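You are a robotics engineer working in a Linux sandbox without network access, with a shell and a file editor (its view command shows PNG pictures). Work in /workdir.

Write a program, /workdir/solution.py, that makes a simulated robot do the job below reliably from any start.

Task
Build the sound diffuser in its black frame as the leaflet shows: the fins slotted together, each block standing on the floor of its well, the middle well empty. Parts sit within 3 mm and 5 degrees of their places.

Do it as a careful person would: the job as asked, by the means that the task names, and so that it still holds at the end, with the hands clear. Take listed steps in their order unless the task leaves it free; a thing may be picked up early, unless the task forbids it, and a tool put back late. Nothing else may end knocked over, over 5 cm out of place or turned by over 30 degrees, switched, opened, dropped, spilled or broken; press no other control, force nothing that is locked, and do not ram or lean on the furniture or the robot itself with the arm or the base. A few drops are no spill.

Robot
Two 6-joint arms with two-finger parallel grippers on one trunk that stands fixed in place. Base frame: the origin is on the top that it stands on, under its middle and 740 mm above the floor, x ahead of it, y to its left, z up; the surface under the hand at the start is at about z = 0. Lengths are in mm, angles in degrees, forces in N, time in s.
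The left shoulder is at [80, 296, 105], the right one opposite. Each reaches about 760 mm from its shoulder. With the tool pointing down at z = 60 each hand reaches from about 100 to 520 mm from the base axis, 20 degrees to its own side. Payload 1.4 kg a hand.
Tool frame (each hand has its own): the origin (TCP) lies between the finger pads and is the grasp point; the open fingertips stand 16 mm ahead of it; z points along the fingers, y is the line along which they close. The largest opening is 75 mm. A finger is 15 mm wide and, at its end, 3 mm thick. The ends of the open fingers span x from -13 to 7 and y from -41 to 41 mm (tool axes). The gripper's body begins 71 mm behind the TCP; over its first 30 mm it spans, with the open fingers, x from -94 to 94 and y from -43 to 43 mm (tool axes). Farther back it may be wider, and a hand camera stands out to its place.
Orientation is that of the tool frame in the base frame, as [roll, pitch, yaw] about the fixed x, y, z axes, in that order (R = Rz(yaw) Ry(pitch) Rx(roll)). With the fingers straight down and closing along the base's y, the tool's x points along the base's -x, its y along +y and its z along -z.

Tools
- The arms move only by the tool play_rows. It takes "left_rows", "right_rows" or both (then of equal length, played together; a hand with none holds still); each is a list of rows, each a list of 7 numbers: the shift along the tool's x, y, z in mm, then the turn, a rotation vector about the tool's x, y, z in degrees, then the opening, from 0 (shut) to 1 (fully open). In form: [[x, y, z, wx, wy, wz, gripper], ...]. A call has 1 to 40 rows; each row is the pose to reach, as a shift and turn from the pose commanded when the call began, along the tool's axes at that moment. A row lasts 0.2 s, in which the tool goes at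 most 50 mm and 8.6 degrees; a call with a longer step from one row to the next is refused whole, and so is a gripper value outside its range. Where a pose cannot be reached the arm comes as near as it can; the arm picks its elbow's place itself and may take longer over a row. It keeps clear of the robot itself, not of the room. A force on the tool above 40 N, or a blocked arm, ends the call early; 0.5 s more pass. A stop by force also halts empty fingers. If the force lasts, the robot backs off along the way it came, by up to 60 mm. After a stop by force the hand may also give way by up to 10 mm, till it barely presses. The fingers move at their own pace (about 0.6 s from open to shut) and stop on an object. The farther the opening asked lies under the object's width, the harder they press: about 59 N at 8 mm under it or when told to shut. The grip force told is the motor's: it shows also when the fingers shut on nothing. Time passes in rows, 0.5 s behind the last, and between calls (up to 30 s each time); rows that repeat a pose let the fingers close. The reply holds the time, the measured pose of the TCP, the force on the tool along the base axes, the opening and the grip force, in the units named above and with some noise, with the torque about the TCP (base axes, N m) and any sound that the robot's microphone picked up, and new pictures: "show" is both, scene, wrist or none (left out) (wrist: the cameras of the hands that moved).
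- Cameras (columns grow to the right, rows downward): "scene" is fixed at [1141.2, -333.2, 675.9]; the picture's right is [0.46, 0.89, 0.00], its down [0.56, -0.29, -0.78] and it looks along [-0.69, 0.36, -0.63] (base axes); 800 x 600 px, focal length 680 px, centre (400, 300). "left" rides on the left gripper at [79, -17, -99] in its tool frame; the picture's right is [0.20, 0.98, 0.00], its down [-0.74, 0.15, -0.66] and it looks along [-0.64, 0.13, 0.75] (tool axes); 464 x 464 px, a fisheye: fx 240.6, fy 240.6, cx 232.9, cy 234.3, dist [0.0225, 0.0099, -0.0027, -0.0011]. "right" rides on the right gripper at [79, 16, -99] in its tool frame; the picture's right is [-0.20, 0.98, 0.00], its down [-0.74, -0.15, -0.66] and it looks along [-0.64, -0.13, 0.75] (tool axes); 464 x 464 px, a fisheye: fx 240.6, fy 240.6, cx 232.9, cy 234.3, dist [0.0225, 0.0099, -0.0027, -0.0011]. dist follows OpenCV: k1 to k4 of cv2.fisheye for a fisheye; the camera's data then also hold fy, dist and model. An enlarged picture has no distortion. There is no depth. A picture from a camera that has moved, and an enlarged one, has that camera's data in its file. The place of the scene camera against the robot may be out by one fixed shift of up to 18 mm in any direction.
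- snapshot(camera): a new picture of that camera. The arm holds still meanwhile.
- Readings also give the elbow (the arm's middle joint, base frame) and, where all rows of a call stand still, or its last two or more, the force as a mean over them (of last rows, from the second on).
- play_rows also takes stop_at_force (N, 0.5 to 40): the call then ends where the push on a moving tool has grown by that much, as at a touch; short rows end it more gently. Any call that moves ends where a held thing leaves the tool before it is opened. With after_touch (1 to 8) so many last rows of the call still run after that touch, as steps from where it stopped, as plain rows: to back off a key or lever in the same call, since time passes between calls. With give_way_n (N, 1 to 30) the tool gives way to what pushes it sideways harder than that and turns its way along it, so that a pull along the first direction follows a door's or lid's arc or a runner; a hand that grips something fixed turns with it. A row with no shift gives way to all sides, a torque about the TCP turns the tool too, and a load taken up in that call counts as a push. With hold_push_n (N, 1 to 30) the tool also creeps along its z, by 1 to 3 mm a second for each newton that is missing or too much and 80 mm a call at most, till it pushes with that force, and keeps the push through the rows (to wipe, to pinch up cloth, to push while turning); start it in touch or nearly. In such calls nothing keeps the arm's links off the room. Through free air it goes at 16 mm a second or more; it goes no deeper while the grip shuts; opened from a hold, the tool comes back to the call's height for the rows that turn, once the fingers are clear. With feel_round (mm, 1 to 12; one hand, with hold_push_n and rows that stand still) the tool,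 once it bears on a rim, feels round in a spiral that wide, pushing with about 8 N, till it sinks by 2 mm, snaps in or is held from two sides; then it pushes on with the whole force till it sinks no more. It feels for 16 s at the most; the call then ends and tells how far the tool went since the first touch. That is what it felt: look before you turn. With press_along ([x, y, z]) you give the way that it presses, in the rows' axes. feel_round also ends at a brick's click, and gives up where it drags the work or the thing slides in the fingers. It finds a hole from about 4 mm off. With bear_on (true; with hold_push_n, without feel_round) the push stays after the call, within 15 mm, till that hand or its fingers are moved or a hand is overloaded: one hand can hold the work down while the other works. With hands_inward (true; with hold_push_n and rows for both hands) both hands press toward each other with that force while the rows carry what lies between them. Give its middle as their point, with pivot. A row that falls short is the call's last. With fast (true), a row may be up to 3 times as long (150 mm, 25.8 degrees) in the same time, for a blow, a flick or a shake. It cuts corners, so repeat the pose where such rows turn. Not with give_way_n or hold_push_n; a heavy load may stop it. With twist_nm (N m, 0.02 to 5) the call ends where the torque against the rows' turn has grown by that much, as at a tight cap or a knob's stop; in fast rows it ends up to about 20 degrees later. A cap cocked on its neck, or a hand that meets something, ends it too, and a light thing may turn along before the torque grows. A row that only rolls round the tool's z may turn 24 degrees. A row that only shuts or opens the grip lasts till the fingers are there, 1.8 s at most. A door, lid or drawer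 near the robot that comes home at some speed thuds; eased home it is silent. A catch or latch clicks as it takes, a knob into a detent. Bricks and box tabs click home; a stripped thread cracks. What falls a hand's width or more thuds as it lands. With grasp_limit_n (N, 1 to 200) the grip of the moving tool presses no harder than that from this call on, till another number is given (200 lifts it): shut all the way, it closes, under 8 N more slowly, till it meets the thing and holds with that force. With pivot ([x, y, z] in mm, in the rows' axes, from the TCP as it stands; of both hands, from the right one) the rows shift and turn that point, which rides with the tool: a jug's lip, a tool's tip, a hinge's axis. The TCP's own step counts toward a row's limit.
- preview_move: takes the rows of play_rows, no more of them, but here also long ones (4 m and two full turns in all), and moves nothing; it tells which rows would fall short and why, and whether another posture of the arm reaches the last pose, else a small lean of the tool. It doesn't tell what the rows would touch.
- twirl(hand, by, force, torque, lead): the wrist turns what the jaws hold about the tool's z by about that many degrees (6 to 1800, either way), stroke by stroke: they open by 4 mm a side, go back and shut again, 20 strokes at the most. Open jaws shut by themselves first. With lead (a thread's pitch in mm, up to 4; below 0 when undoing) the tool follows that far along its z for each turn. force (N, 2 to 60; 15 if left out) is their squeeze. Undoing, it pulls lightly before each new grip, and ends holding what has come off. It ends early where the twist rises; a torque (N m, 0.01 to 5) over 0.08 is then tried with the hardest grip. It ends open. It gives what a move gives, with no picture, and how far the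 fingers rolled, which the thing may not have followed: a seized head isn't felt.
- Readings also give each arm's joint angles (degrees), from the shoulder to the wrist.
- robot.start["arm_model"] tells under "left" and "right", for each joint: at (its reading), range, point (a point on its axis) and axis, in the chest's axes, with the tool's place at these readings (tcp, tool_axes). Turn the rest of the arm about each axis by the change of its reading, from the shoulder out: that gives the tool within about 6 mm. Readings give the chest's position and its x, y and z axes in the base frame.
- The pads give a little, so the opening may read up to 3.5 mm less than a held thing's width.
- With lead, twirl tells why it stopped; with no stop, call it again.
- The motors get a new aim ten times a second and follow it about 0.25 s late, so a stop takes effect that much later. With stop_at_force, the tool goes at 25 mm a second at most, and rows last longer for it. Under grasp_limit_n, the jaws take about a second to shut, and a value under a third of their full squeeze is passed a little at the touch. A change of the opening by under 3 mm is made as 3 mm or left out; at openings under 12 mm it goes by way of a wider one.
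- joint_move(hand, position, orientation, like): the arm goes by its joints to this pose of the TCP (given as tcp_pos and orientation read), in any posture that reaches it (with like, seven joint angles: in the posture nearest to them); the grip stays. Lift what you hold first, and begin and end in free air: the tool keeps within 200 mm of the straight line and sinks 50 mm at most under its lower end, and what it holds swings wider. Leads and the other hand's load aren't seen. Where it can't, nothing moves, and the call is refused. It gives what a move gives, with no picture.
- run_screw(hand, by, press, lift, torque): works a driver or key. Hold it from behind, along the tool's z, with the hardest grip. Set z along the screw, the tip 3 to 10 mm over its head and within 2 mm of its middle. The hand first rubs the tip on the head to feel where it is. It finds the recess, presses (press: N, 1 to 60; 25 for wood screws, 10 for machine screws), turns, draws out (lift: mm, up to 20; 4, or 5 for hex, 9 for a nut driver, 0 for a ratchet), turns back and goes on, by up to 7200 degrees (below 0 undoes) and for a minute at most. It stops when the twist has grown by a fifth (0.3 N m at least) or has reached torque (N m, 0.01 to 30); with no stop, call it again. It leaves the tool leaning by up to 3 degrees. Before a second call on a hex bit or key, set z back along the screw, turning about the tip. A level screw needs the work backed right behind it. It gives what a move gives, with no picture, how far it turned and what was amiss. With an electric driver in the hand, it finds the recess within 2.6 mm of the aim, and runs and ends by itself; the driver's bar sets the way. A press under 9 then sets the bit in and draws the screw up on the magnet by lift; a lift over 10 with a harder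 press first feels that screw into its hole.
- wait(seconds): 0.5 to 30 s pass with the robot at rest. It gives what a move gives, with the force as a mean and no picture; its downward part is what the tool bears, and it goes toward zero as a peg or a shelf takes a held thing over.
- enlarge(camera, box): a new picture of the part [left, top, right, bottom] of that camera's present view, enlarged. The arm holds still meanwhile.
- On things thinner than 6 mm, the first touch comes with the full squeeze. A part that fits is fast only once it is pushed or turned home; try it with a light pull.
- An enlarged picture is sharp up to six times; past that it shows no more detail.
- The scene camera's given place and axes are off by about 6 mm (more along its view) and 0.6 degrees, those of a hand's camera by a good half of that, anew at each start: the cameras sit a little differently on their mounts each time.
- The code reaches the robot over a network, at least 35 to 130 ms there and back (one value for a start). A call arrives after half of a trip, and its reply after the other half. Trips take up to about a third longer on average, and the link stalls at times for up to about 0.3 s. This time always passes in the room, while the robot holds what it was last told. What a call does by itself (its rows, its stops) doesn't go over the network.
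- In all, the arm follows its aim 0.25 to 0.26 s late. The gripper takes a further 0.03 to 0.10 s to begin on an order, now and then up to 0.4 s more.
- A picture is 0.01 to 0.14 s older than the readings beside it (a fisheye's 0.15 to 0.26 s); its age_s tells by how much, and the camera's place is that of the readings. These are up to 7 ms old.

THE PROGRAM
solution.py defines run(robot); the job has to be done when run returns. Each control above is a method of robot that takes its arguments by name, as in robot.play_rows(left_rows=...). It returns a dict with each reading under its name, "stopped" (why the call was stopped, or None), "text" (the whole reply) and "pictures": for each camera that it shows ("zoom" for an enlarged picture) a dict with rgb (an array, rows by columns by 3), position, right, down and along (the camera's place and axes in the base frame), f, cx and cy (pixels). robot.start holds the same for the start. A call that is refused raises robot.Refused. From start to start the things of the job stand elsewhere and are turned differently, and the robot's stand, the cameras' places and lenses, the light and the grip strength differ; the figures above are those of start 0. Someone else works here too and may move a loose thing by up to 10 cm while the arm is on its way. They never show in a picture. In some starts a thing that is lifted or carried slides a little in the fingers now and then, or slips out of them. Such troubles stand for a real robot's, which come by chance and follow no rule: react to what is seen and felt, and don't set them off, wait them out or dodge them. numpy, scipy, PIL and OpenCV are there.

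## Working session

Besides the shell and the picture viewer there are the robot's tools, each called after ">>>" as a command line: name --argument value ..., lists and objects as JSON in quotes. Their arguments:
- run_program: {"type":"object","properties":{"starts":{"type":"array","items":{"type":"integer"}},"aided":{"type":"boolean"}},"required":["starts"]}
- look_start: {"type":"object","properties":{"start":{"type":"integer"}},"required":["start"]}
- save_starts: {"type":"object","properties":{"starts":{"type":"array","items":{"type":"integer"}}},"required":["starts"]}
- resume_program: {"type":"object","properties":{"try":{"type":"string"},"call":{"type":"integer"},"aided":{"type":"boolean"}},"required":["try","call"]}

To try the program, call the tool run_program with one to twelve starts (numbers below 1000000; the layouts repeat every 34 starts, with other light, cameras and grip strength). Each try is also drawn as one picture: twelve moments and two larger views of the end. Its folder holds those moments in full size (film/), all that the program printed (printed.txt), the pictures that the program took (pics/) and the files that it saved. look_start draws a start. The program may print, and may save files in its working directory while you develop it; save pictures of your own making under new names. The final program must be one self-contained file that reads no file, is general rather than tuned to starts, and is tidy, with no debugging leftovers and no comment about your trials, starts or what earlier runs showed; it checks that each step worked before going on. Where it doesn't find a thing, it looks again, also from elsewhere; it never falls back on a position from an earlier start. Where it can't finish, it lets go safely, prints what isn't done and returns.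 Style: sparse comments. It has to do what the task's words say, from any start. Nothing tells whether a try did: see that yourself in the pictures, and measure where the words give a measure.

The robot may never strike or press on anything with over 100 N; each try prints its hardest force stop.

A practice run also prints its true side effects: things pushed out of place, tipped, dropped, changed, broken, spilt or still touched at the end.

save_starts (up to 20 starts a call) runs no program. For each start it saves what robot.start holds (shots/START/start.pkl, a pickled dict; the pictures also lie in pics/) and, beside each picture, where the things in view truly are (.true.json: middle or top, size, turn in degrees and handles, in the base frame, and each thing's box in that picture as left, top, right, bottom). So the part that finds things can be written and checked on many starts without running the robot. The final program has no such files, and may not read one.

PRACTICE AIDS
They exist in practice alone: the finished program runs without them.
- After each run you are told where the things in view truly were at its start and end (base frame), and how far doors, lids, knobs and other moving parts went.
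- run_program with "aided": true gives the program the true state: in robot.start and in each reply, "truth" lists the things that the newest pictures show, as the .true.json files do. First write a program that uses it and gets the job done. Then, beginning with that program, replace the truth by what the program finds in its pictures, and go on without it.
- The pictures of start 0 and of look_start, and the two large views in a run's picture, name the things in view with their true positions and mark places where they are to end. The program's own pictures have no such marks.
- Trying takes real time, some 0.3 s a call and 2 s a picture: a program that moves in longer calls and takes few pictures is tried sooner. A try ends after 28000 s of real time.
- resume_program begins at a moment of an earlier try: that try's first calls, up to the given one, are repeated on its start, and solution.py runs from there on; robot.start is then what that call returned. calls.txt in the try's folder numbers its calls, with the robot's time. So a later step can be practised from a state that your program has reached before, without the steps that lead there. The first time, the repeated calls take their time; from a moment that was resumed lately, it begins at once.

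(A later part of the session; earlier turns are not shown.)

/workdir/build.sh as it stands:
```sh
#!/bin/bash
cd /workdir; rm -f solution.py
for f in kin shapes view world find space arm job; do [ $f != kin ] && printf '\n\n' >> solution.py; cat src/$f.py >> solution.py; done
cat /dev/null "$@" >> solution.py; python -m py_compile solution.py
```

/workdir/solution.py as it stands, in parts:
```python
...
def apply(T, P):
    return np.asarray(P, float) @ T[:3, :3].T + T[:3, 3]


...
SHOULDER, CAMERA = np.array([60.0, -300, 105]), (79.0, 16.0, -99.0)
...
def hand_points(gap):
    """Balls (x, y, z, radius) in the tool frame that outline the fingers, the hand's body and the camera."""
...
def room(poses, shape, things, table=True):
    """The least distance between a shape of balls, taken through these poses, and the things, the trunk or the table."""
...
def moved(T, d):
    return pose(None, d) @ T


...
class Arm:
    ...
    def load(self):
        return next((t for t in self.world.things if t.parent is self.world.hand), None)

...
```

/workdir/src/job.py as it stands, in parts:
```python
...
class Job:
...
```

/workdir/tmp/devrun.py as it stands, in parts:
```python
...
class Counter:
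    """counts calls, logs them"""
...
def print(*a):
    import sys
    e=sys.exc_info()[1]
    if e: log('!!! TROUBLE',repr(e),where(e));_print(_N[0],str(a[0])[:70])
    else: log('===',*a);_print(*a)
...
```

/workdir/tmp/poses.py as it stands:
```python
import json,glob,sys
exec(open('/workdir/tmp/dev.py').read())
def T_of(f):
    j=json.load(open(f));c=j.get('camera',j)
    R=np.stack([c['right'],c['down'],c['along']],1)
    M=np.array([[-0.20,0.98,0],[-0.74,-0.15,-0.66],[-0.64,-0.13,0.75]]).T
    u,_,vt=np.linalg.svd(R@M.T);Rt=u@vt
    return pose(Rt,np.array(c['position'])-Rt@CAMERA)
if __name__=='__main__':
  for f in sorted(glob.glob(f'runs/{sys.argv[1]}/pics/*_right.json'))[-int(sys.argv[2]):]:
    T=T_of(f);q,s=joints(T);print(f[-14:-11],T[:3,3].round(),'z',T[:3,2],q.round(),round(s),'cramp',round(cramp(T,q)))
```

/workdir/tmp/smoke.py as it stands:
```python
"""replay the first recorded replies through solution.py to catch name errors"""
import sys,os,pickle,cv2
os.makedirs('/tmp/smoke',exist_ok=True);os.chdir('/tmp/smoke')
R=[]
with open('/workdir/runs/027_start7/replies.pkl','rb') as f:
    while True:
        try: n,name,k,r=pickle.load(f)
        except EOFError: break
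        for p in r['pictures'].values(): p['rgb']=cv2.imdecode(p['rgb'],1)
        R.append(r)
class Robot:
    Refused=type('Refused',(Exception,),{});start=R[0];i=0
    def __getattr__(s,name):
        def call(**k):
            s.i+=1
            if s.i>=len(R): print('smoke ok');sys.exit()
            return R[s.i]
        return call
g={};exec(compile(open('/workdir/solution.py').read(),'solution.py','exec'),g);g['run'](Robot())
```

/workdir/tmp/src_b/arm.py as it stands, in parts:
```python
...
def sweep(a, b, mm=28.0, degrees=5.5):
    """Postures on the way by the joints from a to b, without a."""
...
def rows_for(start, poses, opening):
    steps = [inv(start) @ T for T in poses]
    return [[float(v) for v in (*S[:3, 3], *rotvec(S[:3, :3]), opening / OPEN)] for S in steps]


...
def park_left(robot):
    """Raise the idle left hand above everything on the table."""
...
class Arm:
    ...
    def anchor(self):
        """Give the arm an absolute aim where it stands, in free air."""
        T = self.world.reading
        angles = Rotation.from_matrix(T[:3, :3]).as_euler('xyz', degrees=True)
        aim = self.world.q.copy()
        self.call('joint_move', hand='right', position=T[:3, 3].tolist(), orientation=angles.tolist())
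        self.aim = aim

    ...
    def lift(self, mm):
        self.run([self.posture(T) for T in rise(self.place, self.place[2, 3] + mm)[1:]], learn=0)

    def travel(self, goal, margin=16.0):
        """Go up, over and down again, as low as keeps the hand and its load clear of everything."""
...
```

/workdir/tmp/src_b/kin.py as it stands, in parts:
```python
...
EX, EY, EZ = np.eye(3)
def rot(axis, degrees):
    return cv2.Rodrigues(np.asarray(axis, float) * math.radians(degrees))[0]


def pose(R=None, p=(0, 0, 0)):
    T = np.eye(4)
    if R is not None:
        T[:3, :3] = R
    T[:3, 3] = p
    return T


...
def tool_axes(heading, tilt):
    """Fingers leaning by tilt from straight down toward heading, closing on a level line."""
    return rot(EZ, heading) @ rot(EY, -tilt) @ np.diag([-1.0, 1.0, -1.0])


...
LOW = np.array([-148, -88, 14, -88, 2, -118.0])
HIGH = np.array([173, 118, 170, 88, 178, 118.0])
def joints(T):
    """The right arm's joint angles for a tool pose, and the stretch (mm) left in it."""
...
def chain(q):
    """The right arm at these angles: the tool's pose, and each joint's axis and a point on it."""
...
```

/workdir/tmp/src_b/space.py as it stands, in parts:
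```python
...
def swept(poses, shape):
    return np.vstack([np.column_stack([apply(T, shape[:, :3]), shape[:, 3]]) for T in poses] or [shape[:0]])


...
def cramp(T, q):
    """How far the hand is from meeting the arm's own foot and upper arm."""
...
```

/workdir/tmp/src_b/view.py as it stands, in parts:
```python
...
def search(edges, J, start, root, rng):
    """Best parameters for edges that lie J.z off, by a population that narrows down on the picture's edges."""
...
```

View /workdir/tmp/a.jpg

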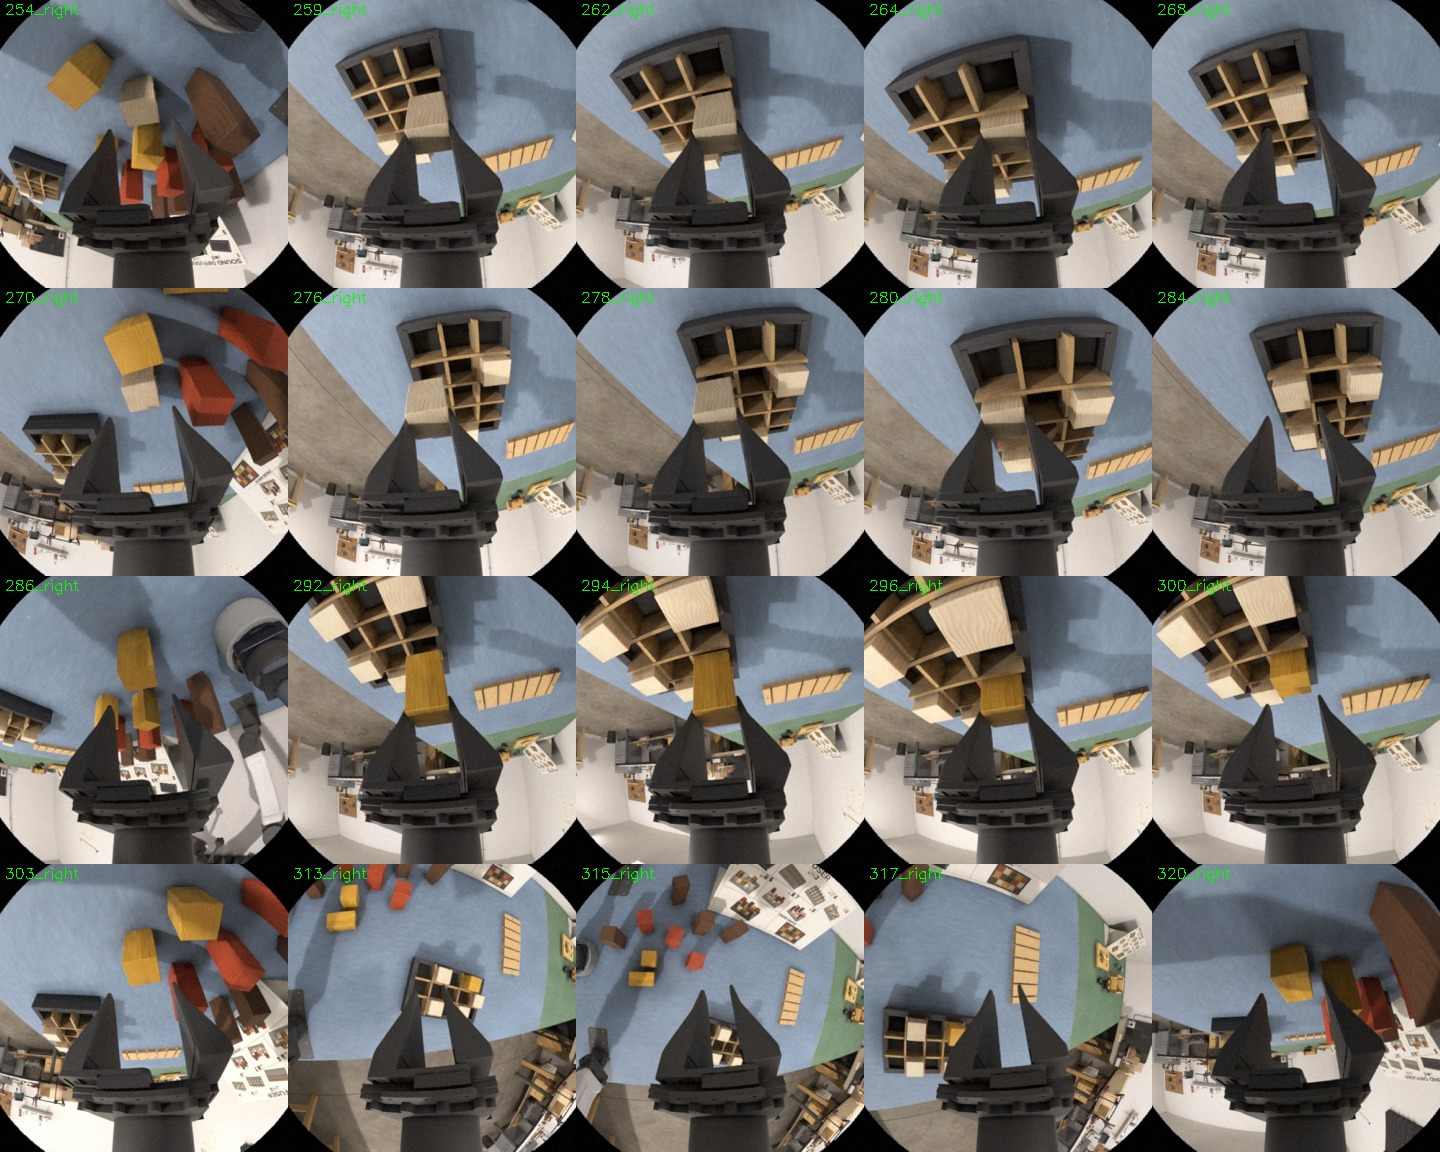

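View /workdir/runs/074_start249/film.png

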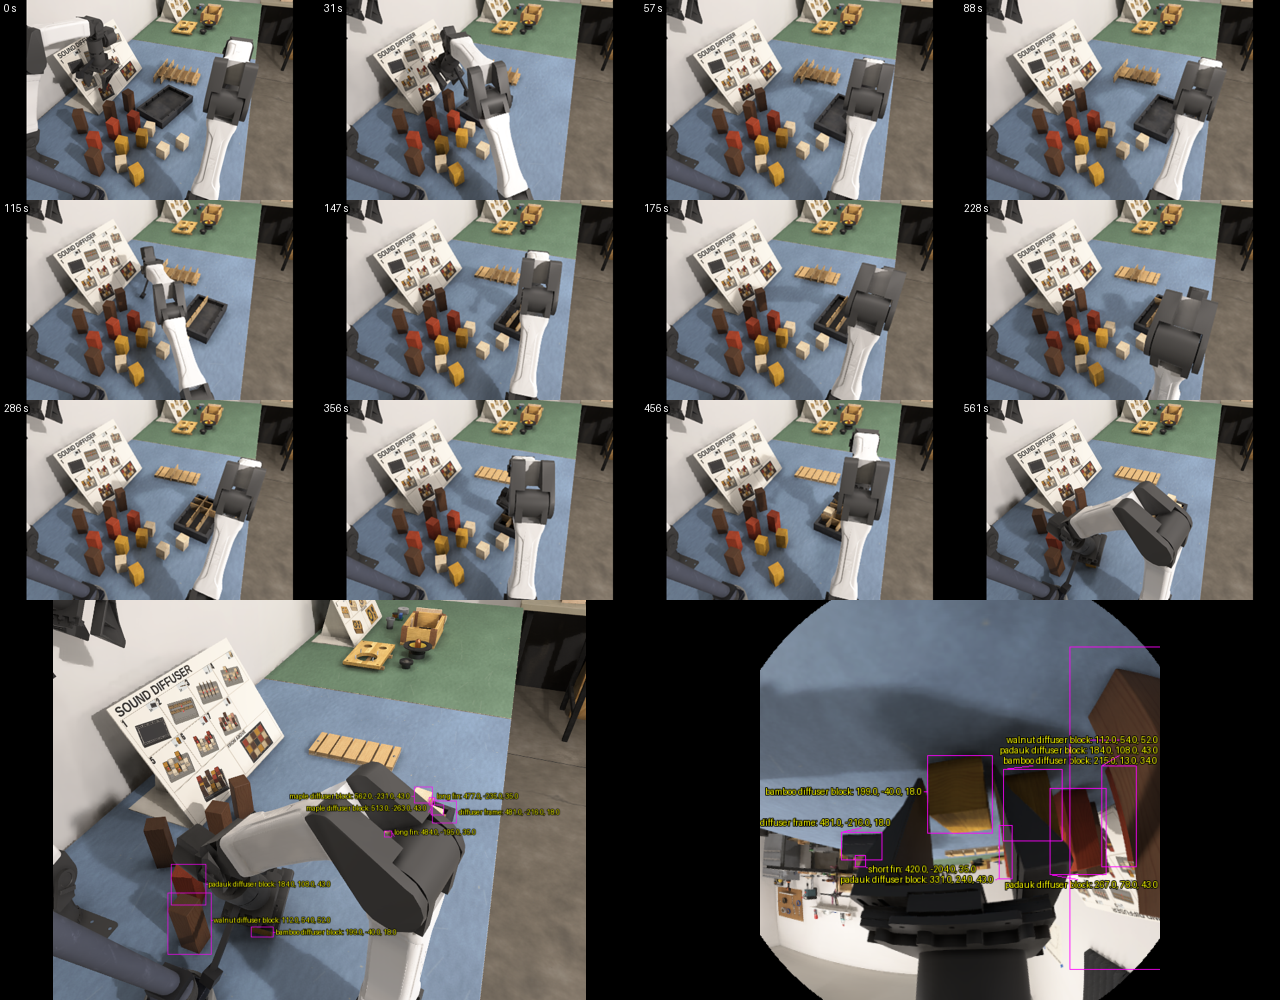

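```bash
cd /workdir; python - <<'E'
import pickle,collections,re
P=pickle.load(open('runs/068_start224/prev.pkl','rb'))
c=collections.Counter(re.sub(r'[-\d.]+','#',t)[:330] for w,t in P)
for t,n in c.most_common(6): print(n,repr(t))
E
cat runs/068_start224/solution.py | tail -40; python - <<'E'
__name__='x';exec(open('/workdir/tmp/poses.py').read())
T=T_of('runs/074_start249/pics/320_right.json');print(T,apply(T,CAMERA))
for dz in (0,-20,-40): print(dz,room([moved(T,(0,0,dz))],hand_points(58),[],False),apply(moved(T,(0,0,dz)),CAMERA))
E
```

```text
265 'every row is in reach'
49 "right hand would fall short: row # (row #: the arm would meet the robot's body; short by # mm and # degrees; no clear posture reaches the last pose from here; it does with the tool turned by [#, #, #] degrees about the base axes)"
44 "right hand would fall short: row #, #, #, # (row #: the arm would meet the robot's body; short by # mm and # degrees; no clear posture reaches the last pose from here)"
40 "right hand would fall short: row #, # (row #: the arm would meet the robot's body; short by # mm and # degrees; no clear posture reaches the last pose from here; it does with the tool turned by [#, #, #] degrees about the base axes)"
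38 "right hand would fall short: row #, #, #, #, # (row #: the arm would meet the robot's body; short by # mm and # degrees; no clear posture reaches the last pose from here)"
35 "right hand would fall short: row #, #, # (row #: the arm would meet the robot's body; short by # mm and # degrees; no clear posture reaches the last pose from here; it does with the tool turned by [#, #, #] degrees about the base axes)"
World.seek=seek
def truth_of(r,word): return [(np.round(t['centre']),t.get('turn',t.get('yaw'))) for t in (r.get('truth') or []) if word in t['name']]
_recover=Job.recover
def recover(self):
    save(self,'trouble');self.arm.robot.snapshot(camera='scene');_recover(self)
Job.recover=recover
def print(*a):
    import sys
    e=sys.exc_info()[1]
    if e: log('!!! TROUBLE',repr(e),where(e));_print(_N[0],str(a[0])[:70])
    else: log('===',*a);_print(*a)
_N=[0]
traced('find_seated');traced('find_fin');traced('find_tumbled')
def drop_at(job,kind,T):
    """dev: take a block and let it fall from the pose T"""
    b=job.loose(kind)[0];p=job.pick_grips(b);pl={}
    for t in p:
        for side in sides(kind):
            G=T@side@block_hold(kind,t)
            if G[2,2]<-.3 and easy([G,raised(G,25)]) and room([G],hand_points(56),job.world.others(b))>3: pl[t]=(abs(joints(G)[0][5]),side)
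    job.take_block(b,p,pl);job.arm.travel(job.carry(b,T),24);job.arm.grip(60);job.world.remove(b);raise Trouble('dev drop')


def main(robot):
    job=load(robot,'067_start224/state245.pkl');arm=job.arm
    arm.travel(pose(tool_axes(20,5),(290,-250,150)))
    start=chain(arm.aim)[0];rng=np.random.default_rng(1);out=[]
    while len(out)<700:
        az,r=rng.uniform(-20,90),rng.uniform(60,140);z=rng.choice([45,60,80,110,150])
        p=SHOULDER*(1,1,0)+rot(EZ,az)@(r,0,0)+z*EZ
        R=tool_axes(az+rng.uniform(-150,150),rng.choice([-20,-10,0,0,10,20,30]))
        T=pose(R,p);q,s=joints(T)
        if not((q>LOW+3).all() and (q<HIGH-3).all()): continue
        far=moved(T,rot(EZ,az)@(240-r,0,0));qf=joints(within_reach(far))[0]
        way=[chain(x)[0] for x in sweep(arm.aim,qf,120,30)]+between(chain(qf)[0],T,10,30)
        if len(way)>40: continue
        try: t=robot.preview_move(right_rows=rows_for(start,way,58))['text']
        except robot.Refused as e: t='REFUSED '+str(e)
        out.append((way,t))
    pickle.dump(out,open('prev.pkl','wb'))
[[ -0.86  -0.14   0.5  166.63]
 [ -0.13   0.99   0.06 -37.44]
 [ -0.5   -0.02  -0.87  65.5 ]
 [  0.     0.     0.     1.  ]] [ 47.5 -37.3 111.4]
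0 25.894867331587044 [ 47.5 -37.3 111.4]
-20 9.894867331587044 [ 47.5 -37.3  91.4]
-40 9.894867331587044 [ 47.5 -37.3  71.4]
```

```bash
cd /workdir && cat > tmp/exp.py <<'E'


def main(robot):
    robot=Counter(robot);job=Job(robot);arm=job.arm;park_left(robot)
    arm.lift(80);arm.anchor();arm.opening=58
    arm.travel(pose(tool_axes(30,15),(290,-120,200)))
    start=chain(arm.aim)[0];rng=np.random.default_rng(1);out=[]
    ok=lambda T:(lambda q,s:(q>LOW+3).all() and (q<HIGH-3).all() and s>10 and cramp(T,q)>15)(*joints(T))
    while len(out)<170:
        b=rng.uniform(-70,25);z=rng.choice([25,45,70,110,160]);u=rot(EZ,b)@EX
        R=tool_axes(b+rng.choice([rng.uniform(-25,25),rng.uniform(-30,150)]),rng.choice([0,15,30,45]))
        cam=(R@CAMERA)*(1,1,0);aim=rng.choice([0,1,1])*cam
        line=[pose(R,u*r-aim+z*EZ) for r in range(170,10,-5)]
        line=list(itertools.takewhile(ok,line))
        if len(line)<20 or room(line[:1],hand_points(58),[],False)<40 or room(line,hand_points(58),[],False)>0: continue
        way=[chain(x)[0] for x in sweep(arm.aim,joints(line[0])[0],150,35)]+line[1:]
        if len(way)>40: continue
        try: t=robot.robot.preview_move(right_rows=rows_for(start,way,58))['text']
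        except robot.Refused as e: t='REFUSED '+str(e)
        out.append((way,t))
    pickle.dump(out,open('prev.pkl','wb'))
E
./build.sh tmp/devrun.py tmp/exp.py && python tmp/smoke.py; timeout 100 python - <<'E'
exec(open('/workdir/tmp/dev.py').read())
import time;t=time.time()
rng=np.random.default_rng(1);n=0;tries=0
ok=lambda T:(lambda q,s:(q>LOW+3).all() and (q<HIGH-3).all() and s>10 and cramp(T,q)>15)(*joints(T))
aim0=joints(pose(tool_axes(30,15),(290,-120,200)))[0]
while n<40:
    tries+=1
    b=rng.uniform(-70,25);z=rng.choice([25,45,70,110,160]);u=rot(EZ,b)@EX
    R=tool_axes(b+rng.choice([rng.uniform(-25,25),rng.uniform(-30,150)]),rng.choice([0,15,30,45]))
    cam=(R@CAMERA)*(1,1,0);aim=rng.choice([0,1,1])*cam
    line=[pose(R,u*r-aim+z*EZ) for r in range(170,10,-5)]
    line=list(itertools.takewhile(ok,line))
    if len(line)<20 or room(line[:1],hand_points(58),[],False)<40 or room(line,hand_points(58),[],False)>0: continue
    way=[chain(x)[0] for x in sweep(aim0,joints(line[0])[0],150,35)]+line[1:]
    n+=len(way)<=40
print(tries,time.time()-t)
E
```

```text
smoke ok
77 0.25891923904418945
```

>>> run_program --starts '[249]' --aided true

```text
start 249: the program ran to its end; ended at 18 s after 174 calls; force stops 0; side effects: none; picture: runs/075_start249/film.png
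truly, at the start (base frame, mm): diffuser frame middle [498.0, -49.0, 18.0], turned -18.0 degrees; long fin middle [760.0, 37.0, 22.0], turned 0.0 degrees; long fin middle [760.0, 75.0, 22.0], turned 0.0 degrees; short fin middle [760.0, -115.0, 22.0], turned 0.0 degrees; short fin middle [760.0, -77.0, 22.0], turned 0.0 degrees; short fin middle [760.0, -39.0, 22.0], turned 0.0 degrees; short fin middle [760.0, -1.0, 22.0], turned 0.0 degrees; maple diffuser block middle [315.0, -181.0, 25.0], turned -17.0 degrees; maple diffuser block middle [254.0, -128.0, 25.0], turned -11.0 degrees; maple diffuser block middle [152.0, -17.0, 25.0], turned 31.0 degrees; maple diffuser block middle [331.0, -43.0, 25.0], turned 4.0 degrees; bamboo diffuser block middle [272.0, -38.0, 34.0], turned 10.0 degrees; bamboo diffuser block middle [215.0, 13.0, 34.0], turned 5.0 degrees; bamboo diffuser block middle [130.0, -85.0, 34.0], turned -34.0 degrees; padauk diffuser block middle [331.0, 24.0, 43.0], turned -6.0 degrees; padauk diffuser block middle [267.0, 78.0, 43.0], turned -9.0 degrees
truly, at the end (base frame, mm): diffuser frame middle [498.0, -49.0, 18.0], turned -18.0 degrees; long fin middle [760.0, 37.0, 22.0], turned 0.0 degrees; long fin middle [760.0, 75.0, 22.0], turned 0.0 degrees; short fin middle [760.0, -115.0, 22.0], turned 0.0 degrees; short fin middle [760.0, -77.0, 22.0], turned 0.0 degrees; short fin middle [760.0, -39.0, 22.0], turned 0.0 degrees; short fin middle [760.0, -1.0, 22.0], turned 0.0 degrees; maple diffuser block middle [315.0, -181.0, 25.0], turned -17.0 degrees; maple diffuser block middle [254.0, -128.0, 25.0], turned -11.0 degrees; maple diffuser block middle [152.0, -17.0, 25.0], turned 31.0 degrees; maple diffuser block middle [331.0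, -43.0, 25.0], turned 4.0 degrees; bamboo diffuser block middle [272.0, -38.0, 34.0], turned 10.0 degrees; bamboo diffuser block middle [215.0, 13.0, 34.0], turned 5.0 degrees; bamboo diffuser block middle [130.0, -85.0, 34.0], turned -34.0 degrees; padauk diffuser block middle [331.0, 24.0, 43.0], turned -6.0 degrees; padauk diffuser block middle [267.0, 78.0, 43.0], turned -9.0 degrees
```

```bash
cd /workdir && cat > tmp/t140.py <<'E'
exec(open('/workdir/tmp/dev.py').read())
import re,collections
P=pickle.load(open('runs/075_start249/prev.pkl','rb'))
D=[]
for way,t in P:
    m=re.search(r"\(row (\d+): ([^;]*); short by ([\d.]+)",t)
    rows=re.search(r'short: row ([\d, ]+)',t)
    if not m: D.append((way,None,t[:30]));continue
    D.append((way,int(rows.group(1).split(',')[0])-1,m.group(2)))
if __name__=='__main__':
  print(collections.Counter(d[2] for d in D))
  hp=hand_points(58);out=[]
  for way,k,why in D:
    if k is None or 'body' not in why: continue
    T=way[k];C=swept([T],hp);r=np.hypot(C[:,0],C[:,1])-C[:,3];i=r.argmin()
    out.append((tuple(hp[i].round()),C[i,:3].round(),round(r[i]),round(room([T],hp,[],False)),k,len(way)))
  cam=[o for o in out if o[0][0]==79]
  for o in sorted(cam,key=lambda o:o[1][2])[::2]: print('cam',*o[1:])
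  for o in sorted([o for o in out if o[0][0]!=79],key=lambda o:o[1][2])[::2]: print(*map(int,o[0]),*o[1:])
E
python tmp/t140.py
```

```text
Counter({"the arm would meet the robot's body": 123, 'every row is in reach': 47})
cam [ 66. -36.  39.] 56 10 20 33
cam [60. -8. 59.] 42 10 23 33
cam [60. -6. 59.] 42 10 23 33
cam [60.  5. 59.] 42 10 23 33
cam [60. -6. 59.] 42 10 23 33
cam [50.  1. 71.] 31 -1 25 33
cam [ 50. -24.  71.] 36 4 24 33
cam [ 50. -23.  71.] 36 4 24 33
cam [46. 18. 71.] 32 0 25 33
cam [ 46. -31.  84.] 37 5 24 33
cam [55.  7. 84.] 36 4 24 33
cam [55.  6. 91.] 36 4 24 33
cam [ 38. -11. 100.] 22 -5 27 33
cam [ 37.  16. 100.] 22 -5 27 33
cam [ 41. -18. 100.] 27 0 26 33
cam [ 39.  -8. 100.] 22 -5 27 33
cam [ 34.  10. 116.] 16 0 29 34
cam [ 29.  -6. 116.] 12 -4 29 33
cam [ 24.  -5. 116.] 6 -10 30 33
cam [ 30.  -1. 120.] 12 -4 29 33
cam [  9. -18. 120.] 2 -14 31 33
cam [ 28.  10. 120.] 12 -4 29 33
cam [ 19. -16. 124.] 7 -9 30 33
cam [ 26. -24. 124.] 16 0 27 32
cam [  2. -42. 124.] 24 5 20 33
cam [ 29.  -6. 124.] 11 -5 28 32
cam [ 23. -10. 124.] 6 -10 30 33
cam [  8. -19. 145.] 2 -14 31 33
cam [ 20.  -4. 145.] 2 -14 31 33
cam [ 18. -10. 145.] 1 -15 31 33
cam [ 19.  -7. 156.] 1 -15 31 33
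cam [ 15. -20. 156.] 6 -10 30 33
cam [ 18.   8. 156.] 1 -15 31 33
cam [ 14.  -6. 156.] -4 -20 32 33
cam [ 20.   4. 156.] 1 -15 31 33
cam [  8.   5. 169.] -9 -25 17 33
cam [ 12.  -9. 174.] -4 -20 32 33
cam [ 12. -16. 174.] 1 -15 30 32
cam [ 13.  -8. 174.] -3 -19 31 32
cam [ -6.  -1. 209.] -12 -28 20 33
6 53 -58 0 [35. 28. 83.] 45 6 18 33
6 53 -58 0 [28. 14. 92.] 31 -1 14 34
-44 53 -68 0 [ 26. -21. 102.] 33 1 17 33
-77 53 -58 0 [ 25.   2. 103.] 25 -3 13 33
-94 53 -58 0 [  5.  -6. 125.] 8 -8 16 34
-77 53 -58 0 [  8.   8. 128.] 11 -5 16 34
-16 38 -150 8 [ 26.   5. 142.] 19 -4 24 34
2 38 -76 8 [ 29. -13. 146.] 24 -4 23 33
2 38 -150 8 [ 26.  14. 150.] 21 -5 27 34
-61 53 -68 0 [  5.  13. 151.] 14 -2 22 35
2 38 -150 8 [ 11.  21. 154.] 16 -10 27 33
-61 53 -58 0 [ -1.  -2. 168.] 3 -13 20 34
-27 53 -58 0 [  1.  -4. 173.] 5 -11 25 34
-11 53 -68 0 [  7.   3. 178.] 7 -9 23 33
-61 53 -58 0 [  7.   1. 182.] 7 -9 22 35
2 38 -150 8 [  3.   6. 215.] -2 -18 30 33
-44 0 -175 45 [ 32.  35. 225.] 3 -13 28 34
-52 38 -110 8 [  7.   4. 230.] 0 -16 26 34
-70 19 -76 8 [  8.   4. 252.] 1 -15 25 34
60 12 -112 12 [ -6.   4. 272.] -5 -21 24 33
-44 0 -175 45 [ 27.   6. 290.] -18 -34 29 33
-44 0 -175 45 [ 38.  20. 335.] -2 -18 28 31
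```

```bash
cd /workdir && wc -l src/*.py && cat src/space.py
```

```text
  208 src/arm.py
   86 src/find.py
  792 src/job.py
   86 src/kin.py
   88 src/shapes.py
   81 src/space.py
  224 src/view.py
  237 src/world.py
 1802 total
# Free room

def frame_bounds():
    x, y = FRAME_SIZE[0] / 2, FRAME_SIZE[1] / 2
    return [((-x, -y, 0), (x, y, FLOOR)), ((-x, -y, 0), (x, 12 - y, RIM)), ((-x, y - 12, 0), (x, y, RIM)),
            ((-x, -y, 0), (12 - x, y, RIM)), ((x - 12, -y, 0), (x, y, RIM))]


def extent(kind):
    corners = np.concatenate([s.corners for s in SHAPES[kind]])
    return corners.min(0), corners.max(0)


BOUNDS = {kind: np.array(frame_bounds() if kind == 'frame' else [extent(kind)]) for kind in SHAPES}
LEFT_ARM = np.eye(4), np.array([(-20, 235, 0), (135, 370, 400)])


@functools.cache
def hand_points(gap):
    """Balls (x, y, z, radius) in the tool frame that outline the fingers, the hand's body and the camera."""
    points = []
    for z in (16, 11, 5, -3, -10, -18, -26, -34, -42, -50, -58, -68):
        back, thick = (np.interp(-z, (-16, -5, 18, 42, 58), v) for v in ((-5, -13, -23, -48, -94), (3, 5, 10, 18, 24)))
        points += [(x, s * y, z, 0) for x in np.linspace(back, 6, 3 - int(back / 20)) for y in (gap / 2, gap / 2 + thick) for s in (-1, 1)]
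    points += [(x, y, z, 8) for x in np.linspace(-88, 2, 6) for y in np.linspace(-38, 38, 5) for z in (-76, -110, -150)
               if z == -76 or x in (-88, 2) or abs(y) == 38]
    points += [(*CAMERA, 18.5), (60, 12, -112, 12), (40, 8, -124, 12), (20, 4, -136, 12), (-44, 0, -175, 45)]
    return np.array(points, float)


@functools.cache
def shell(kind):
    """Points on the box round a thing."""
    low, high = extent(kind)
    grid = np.stack(np.meshgrid(*(np.linspace(a, b, 2 + int((b - a) / 14)) for a, b in zip(low, high))), -1).reshape(-1, 3)
    return grid[(np.isclose(grid, low) | np.isclose(grid, high)).any(1)]


def core(kind):
    """A ball well inside a thing."""
    low, high = extent(kind)
    return np.array([(*(low + high) / 2, (high - low).min() / 3)])


def balls(points):
    return np.pad(points, ((0, 0), (0, 1)))


def swept(poses, shape):
    return np.vstack([np.column_stack([apply(T, shape[:, :3]), shape[:, 3]]) for T in poses] or [shape[:0]])


def room(poses, shape, things, table=True):
    """The least distance between a shape of balls, taken through these poses, and the things, the trunk or the table."""
    cloud = swept(poses, shape)
    P, radius = cloud[:, :3], cloud[:, 3]
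    least = (np.hypot(P[:, 0], P[:, 1]) - np.interp(P[:, 2], (45, 52, 95, 110), (46, 32, 32, 16)) - radius).min(initial=100)
    if table:
        least = (P[:, 2] - radius).min(initial=least)
    for T, (low, high) in [LEFT_ARM] + [(t.place, b) for t in things for b in BOUNDS[t.kind]]:
        over = np.abs(apply(inv(T), P) - (low + high) / 2) - (high - low) / 2
        least = (np.linalg.norm(np.maximum(over, 0), axis=1) + np.minimum(over.max(1), 0) - radius).min(initial=least)
    return least


def hand_room(poses, gap, things):
    """The room of the hand and of the wrist's motor, which does not roll with it."""
    wrists = [T @ planar(-44, 0, -joints(T)[0][5], -166) for T in poses]
    return min(room(poses, hand_points(gap), things), room(wrists, np.array([(-70, 0, 0, 40.0)]), things))


def cramp(T, q):
    """How far the hand is from meeting the arm's own foot and upper arm."""
    out = rot(EZ, q[0]) @ EX
    upper = math.sin(math.radians(q[1])) * out + math.cos(math.radians(q[1])) * EZ
    shape = hand_points(58)
    P = apply(T, shape[:, :3])
    from_foot = np.linalg.norm(P - np.clip(P, (20, -400, 0), (100, -200, 20)), axis=1) - np.where(shape[:, 3], 34, 20)
    P -= SHOULDER + 20 * out
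    from_upper = np.linalg.norm(P - np.outer(np.maximum(P @ upper, 0), upper), axis=1) - 48.5
    return (np.minimum(from_foot, from_upper) - shape[:, 3]).min()
```

```bash
cd /workdir && cat src/arm.py
```

```text
# Moving the arm

MIRROR = np.diag([1.0, -1, 1, 1])
OPEN, FULL_SQUEEZE = 75.0, 200


class Trouble(Exception):
    """A step did not work."""


def read_pose(reply, hand='right'):
    return pose(Rotation.from_euler('xyz', reply[hand + '_orientation'], degrees=True).as_matrix(), reply[hand + '_tcp_pos'])


def moved(T, d):
    return pose(None, d) @ T


def turned(T, axis, degrees, point):
    return pose(None, point) @ pose(rot(axis, degrees)) @ pose(None, -np.asarray(point)) @ T


def apart(A, B):
    return np.linalg.norm(A[:3, 3] - B[:3, 3]), np.linalg.norm(rotvec(A[:3, :3].T @ B[:3, :3]))


def between(A, B, mm=8.0, degrees=4.0):
    """Poses on the straight way from A to B, without A."""
    w = rotvec(B[:3, :3] @ A[:3, :3].T)
    n = math.ceil(max(*np.array(apart(A, B)) / (mm, degrees), 0.1))
    return [pose(rot(w, k / n) @ A[:3, :3], A[:3, 3] + (B[:3, 3] - A[:3, 3]) * k / n) for k in range(1, n + 1)]


def sweep(a, b, mm=28.0, degrees=5.5):
    """Postures on the way by the joints from a to b, without a."""
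    n = 1
    while True:
        way = [a + (b - a) * k / n for k in range(n + 1)]
        poses = [chain(q)[0] for q in way]
        worst = np.max([np.array(apart(A, B)) / (mm, degrees) for A, B in zip(poses, poses[1:])])
        if worst <= 1:
            return way[1:]
        n = max(n + 1, int(n * worst))


def rows_for(start, poses, opening):
    steps = [inv(start) @ T for T in poses]
    return [[float(v) for v in (*S[:3, 3], *rotvec(S[:3, :3]), opening / OPEN)] for S in steps]


def within_reach(T, spare=6):
    """The pose nearest to T, leaning outward and drawn in as far as the arm needs."""
    for _ in range(60):
        q, stretch = joints(T)
        out = rot(EZ, q[0]) @ EX
        if stretch < spare:
            T = moved(T, -6 * out)
        elif q[3] > 82:
            T = turned(T, np.cross(out, EZ), 2, T[:3, 3])
        else:
            break
    return T


def rise(T, height, step=15.0):
    """Poses from T straight up to that height, leaning as the arm needs."""
    lift = max(height - T[2, 3], 0)
    return [T] + [within_reach(moved(T, (0, 0, z))) for z in np.linspace(0, lift, 1 + math.ceil(lift / step))[1:]]


def easy(poses, stretch=10.0):
    """Whether the arm reaches these poses with something to spare."""
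    return all(left > stretch and (q > LOW + 6).all() and (q < HIGH - 6).all() and cramp(T, q) > 12
               for T, (q, left) in zip(poses, map(joints, poses)))


def park_left(robot):
    """Raise the idle left hand above everything on the table."""
    start = read_pose(robot.start, 'left')
    x, y, z = start[:3, 3]
    way = [joints(MIRROR @ start @ MIRROR)[0]]
    for p, tilt in (((min(x, 300), -y, z + 25), 10), ((300, -300, 320), 40), ((360, -320, 400), 55)):
        way += sweep(way[-1], joints(within_reach(pose(tool_axes(0, tilt), p)))[0])
    robot.play_rows(left_rows=rows_for(start, [MIRROR @ chain(q)[0] @ MIRROR for q in way[1:]], OPEN))


class Arm:
    """The right arm. Friction makes each joint trail its aim, so the aim leads by what was last found."""

    def __init__(self, robot, world):
        self.robot, self.world, self.reply = robot, world, robot.start
        self.aim, self.opening = world.q.copy(), OPEN
        self.lead = np.array([[-0.25, -0.9, -0.75, -0.5, -0.45, -0.33], [0.25, 0.9, 0.4, 0.7, 0.45, 0.33]])

    @property
    def place(self):
        return self.world.hand.place

    @property
    def load(self):
        return next((t for t in self.world.things if t.parent is self.world.hand), None)

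    def outline(self):
        """Balls round the hand and its load, in the tool frame."""
        load = [balls(apply(self.load.T, shell(self.load.kind)))] if self.load else []
        return np.vstack([hand_points(round(max(self.world.gap, self.opening)))] + load)

    def call(self, control, **arguments):
        try:
            self.reply = getattr(self.robot, control)(**arguments)
        except self.robot.Refused as refusal:
            raise Trouble(str(refusal))
        self.world.follow(read_pose(self.reply))
        self.world.gap = self.reply['right_finger_gap']
        return self.reply

    def anchor(self):
        """Give the arm an absolute aim where it stands, in free air."""
        T = self.world.reading
        angles = Rotation.from_matrix(T[:3, :3]).as_euler('xyz', degrees=True)
        aim = self.world.q.copy()
        self.call('joint_move', hand='right', position=T[:3, 3].tolist(), orientation=angles.tolist())
        self.aim = aim

    def play(self, aims, squeeze=FULL_SQUEEZE, **how):
        way = [self.aim]
        for q in aims:
            way += sweep(way[-1], q, 47, 8.2)
        while len(way) > 1:
            part, way = way[1:41], way[40:]
            rows = rows_for(chain(self.aim)[0], [chain(q)[0] for q in part], self.opening)
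            reply = self.call('play_rows', right_rows=rows, grasp_limit_n=squeeze, **how)
            if reply['stopped'] or 'right hand out of reach' in reply['text']:
                self.aim = self.world.q.copy()
                raise Trouble(reply['stopped'] or 'the arm fell short')
            self.aim = part[-1]

    def run(self, way, learn=0.2, **how):
        """Bring the readings through these postures."""
        aims, last = [], self.world.q
        slack, travel = np.clip(self.aim - last, *(1.4 * self.lead)), np.zeros(6)
        for q in way:
            step = np.where(np.abs(q - last) > 0.12, q - last, 0)
            travel = np.where(step * travel < 0, 0, travel) + step
            slack = np.where(step, self.lead[np.int32(step > 0), range(6)], slack)
            last = last + step
            aims.append(last + slack)
        for q in way[:-1]:
            self.world.pass_by(q)
        self.play(aims, **how)
        gain = learn * (np.abs(travel) > 1.5)
        self.lead[np.int32(travel > 0), range(6)] += gain * np.clip(last - self.world.q, -0.5, 0.5)

    def reaches(self, T):
        q = self.world.readings_for(T)
        return joints(T)[1] > 0 and (q > LOW).all() and (q < HIGH).all() and cramp(T, q) > 0

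    def posture(self, T):
        if not self.reaches(T):
            raise Trouble('a pose is out of reach')
        return self.world.readings_for(T)

    def line(self, *poses, mm=12.0, **how):
        way, last = [], self.place
        for T in poses:
            way, last = way + between(last, T, mm), T
        self.run([self.posture(T) for T in way], **how)

    def creep(self, T):
        """Go slowly to a pose near the end of the arm's reach, and lower the shoulder if the hand has stuck above it."""
        self.line(T, T, T, mm=3, learn=0)
        for _ in range(3):
            high = (self.place - T)[2, 3]
            if high > 2.5:
                step = np.eye(6)[1] * math.degrees(min(high - 1, 5) / math.dist(T[:2, 3], SHOULDER[:2]))
                self.play([self.aim + step * k for k in (0.33, 0.67, 1, 1)])

    def lift(self, mm):
        self.run([self.posture(T) for T in rise(self.place, self.place[2, 3] + mm)[1:]], learn=0)

    def travel(self, goal, margin=16.0):
        """Go up, over and down again, as low as keeps the hand and its load clear of everything."""
        world, start, shape = self.world, self.place, self.outline()
        others = world.others(world.hand)
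        for least in (margin, margin / 2, 3):
            for height in np.arange(min(start[2, 3], goal[2, 3]), 420, 15):
                up, down = rise(start, height), rise(goal, height)[::-1]
                if not all(map(self.reaches, up[1:] + down)):
                    break
                over = sweep(world.readings_for(up[-1]), world.readings_for(down[0]))
                poses = [world.base @ chain(q + world.basis @ world.errors)[0] for q in over]
                if room([up[-1]] + poses, shape, others) > least and min(map(cramp, poses, over)) > 5:
                    return self.run([self.posture(T) for T in up[1:]] + over + [self.posture(T) for T in down[1:]])
        raise Trouble('there is no free way')

    def grip(self, opening):
        self.opening = opening
        self.play([self.aim])
        return self.world.gap

    def look(self):
        """Take a picture, and another while the arm still sways."""
        for _ in range(4):
            before = self.world.reading
            self.play([self.aim], show='wrist')
            if apart(before, self.world.reading)[0] < 2.5:
                break
        return self.world.view(self.reply['pictures']['right'])
```

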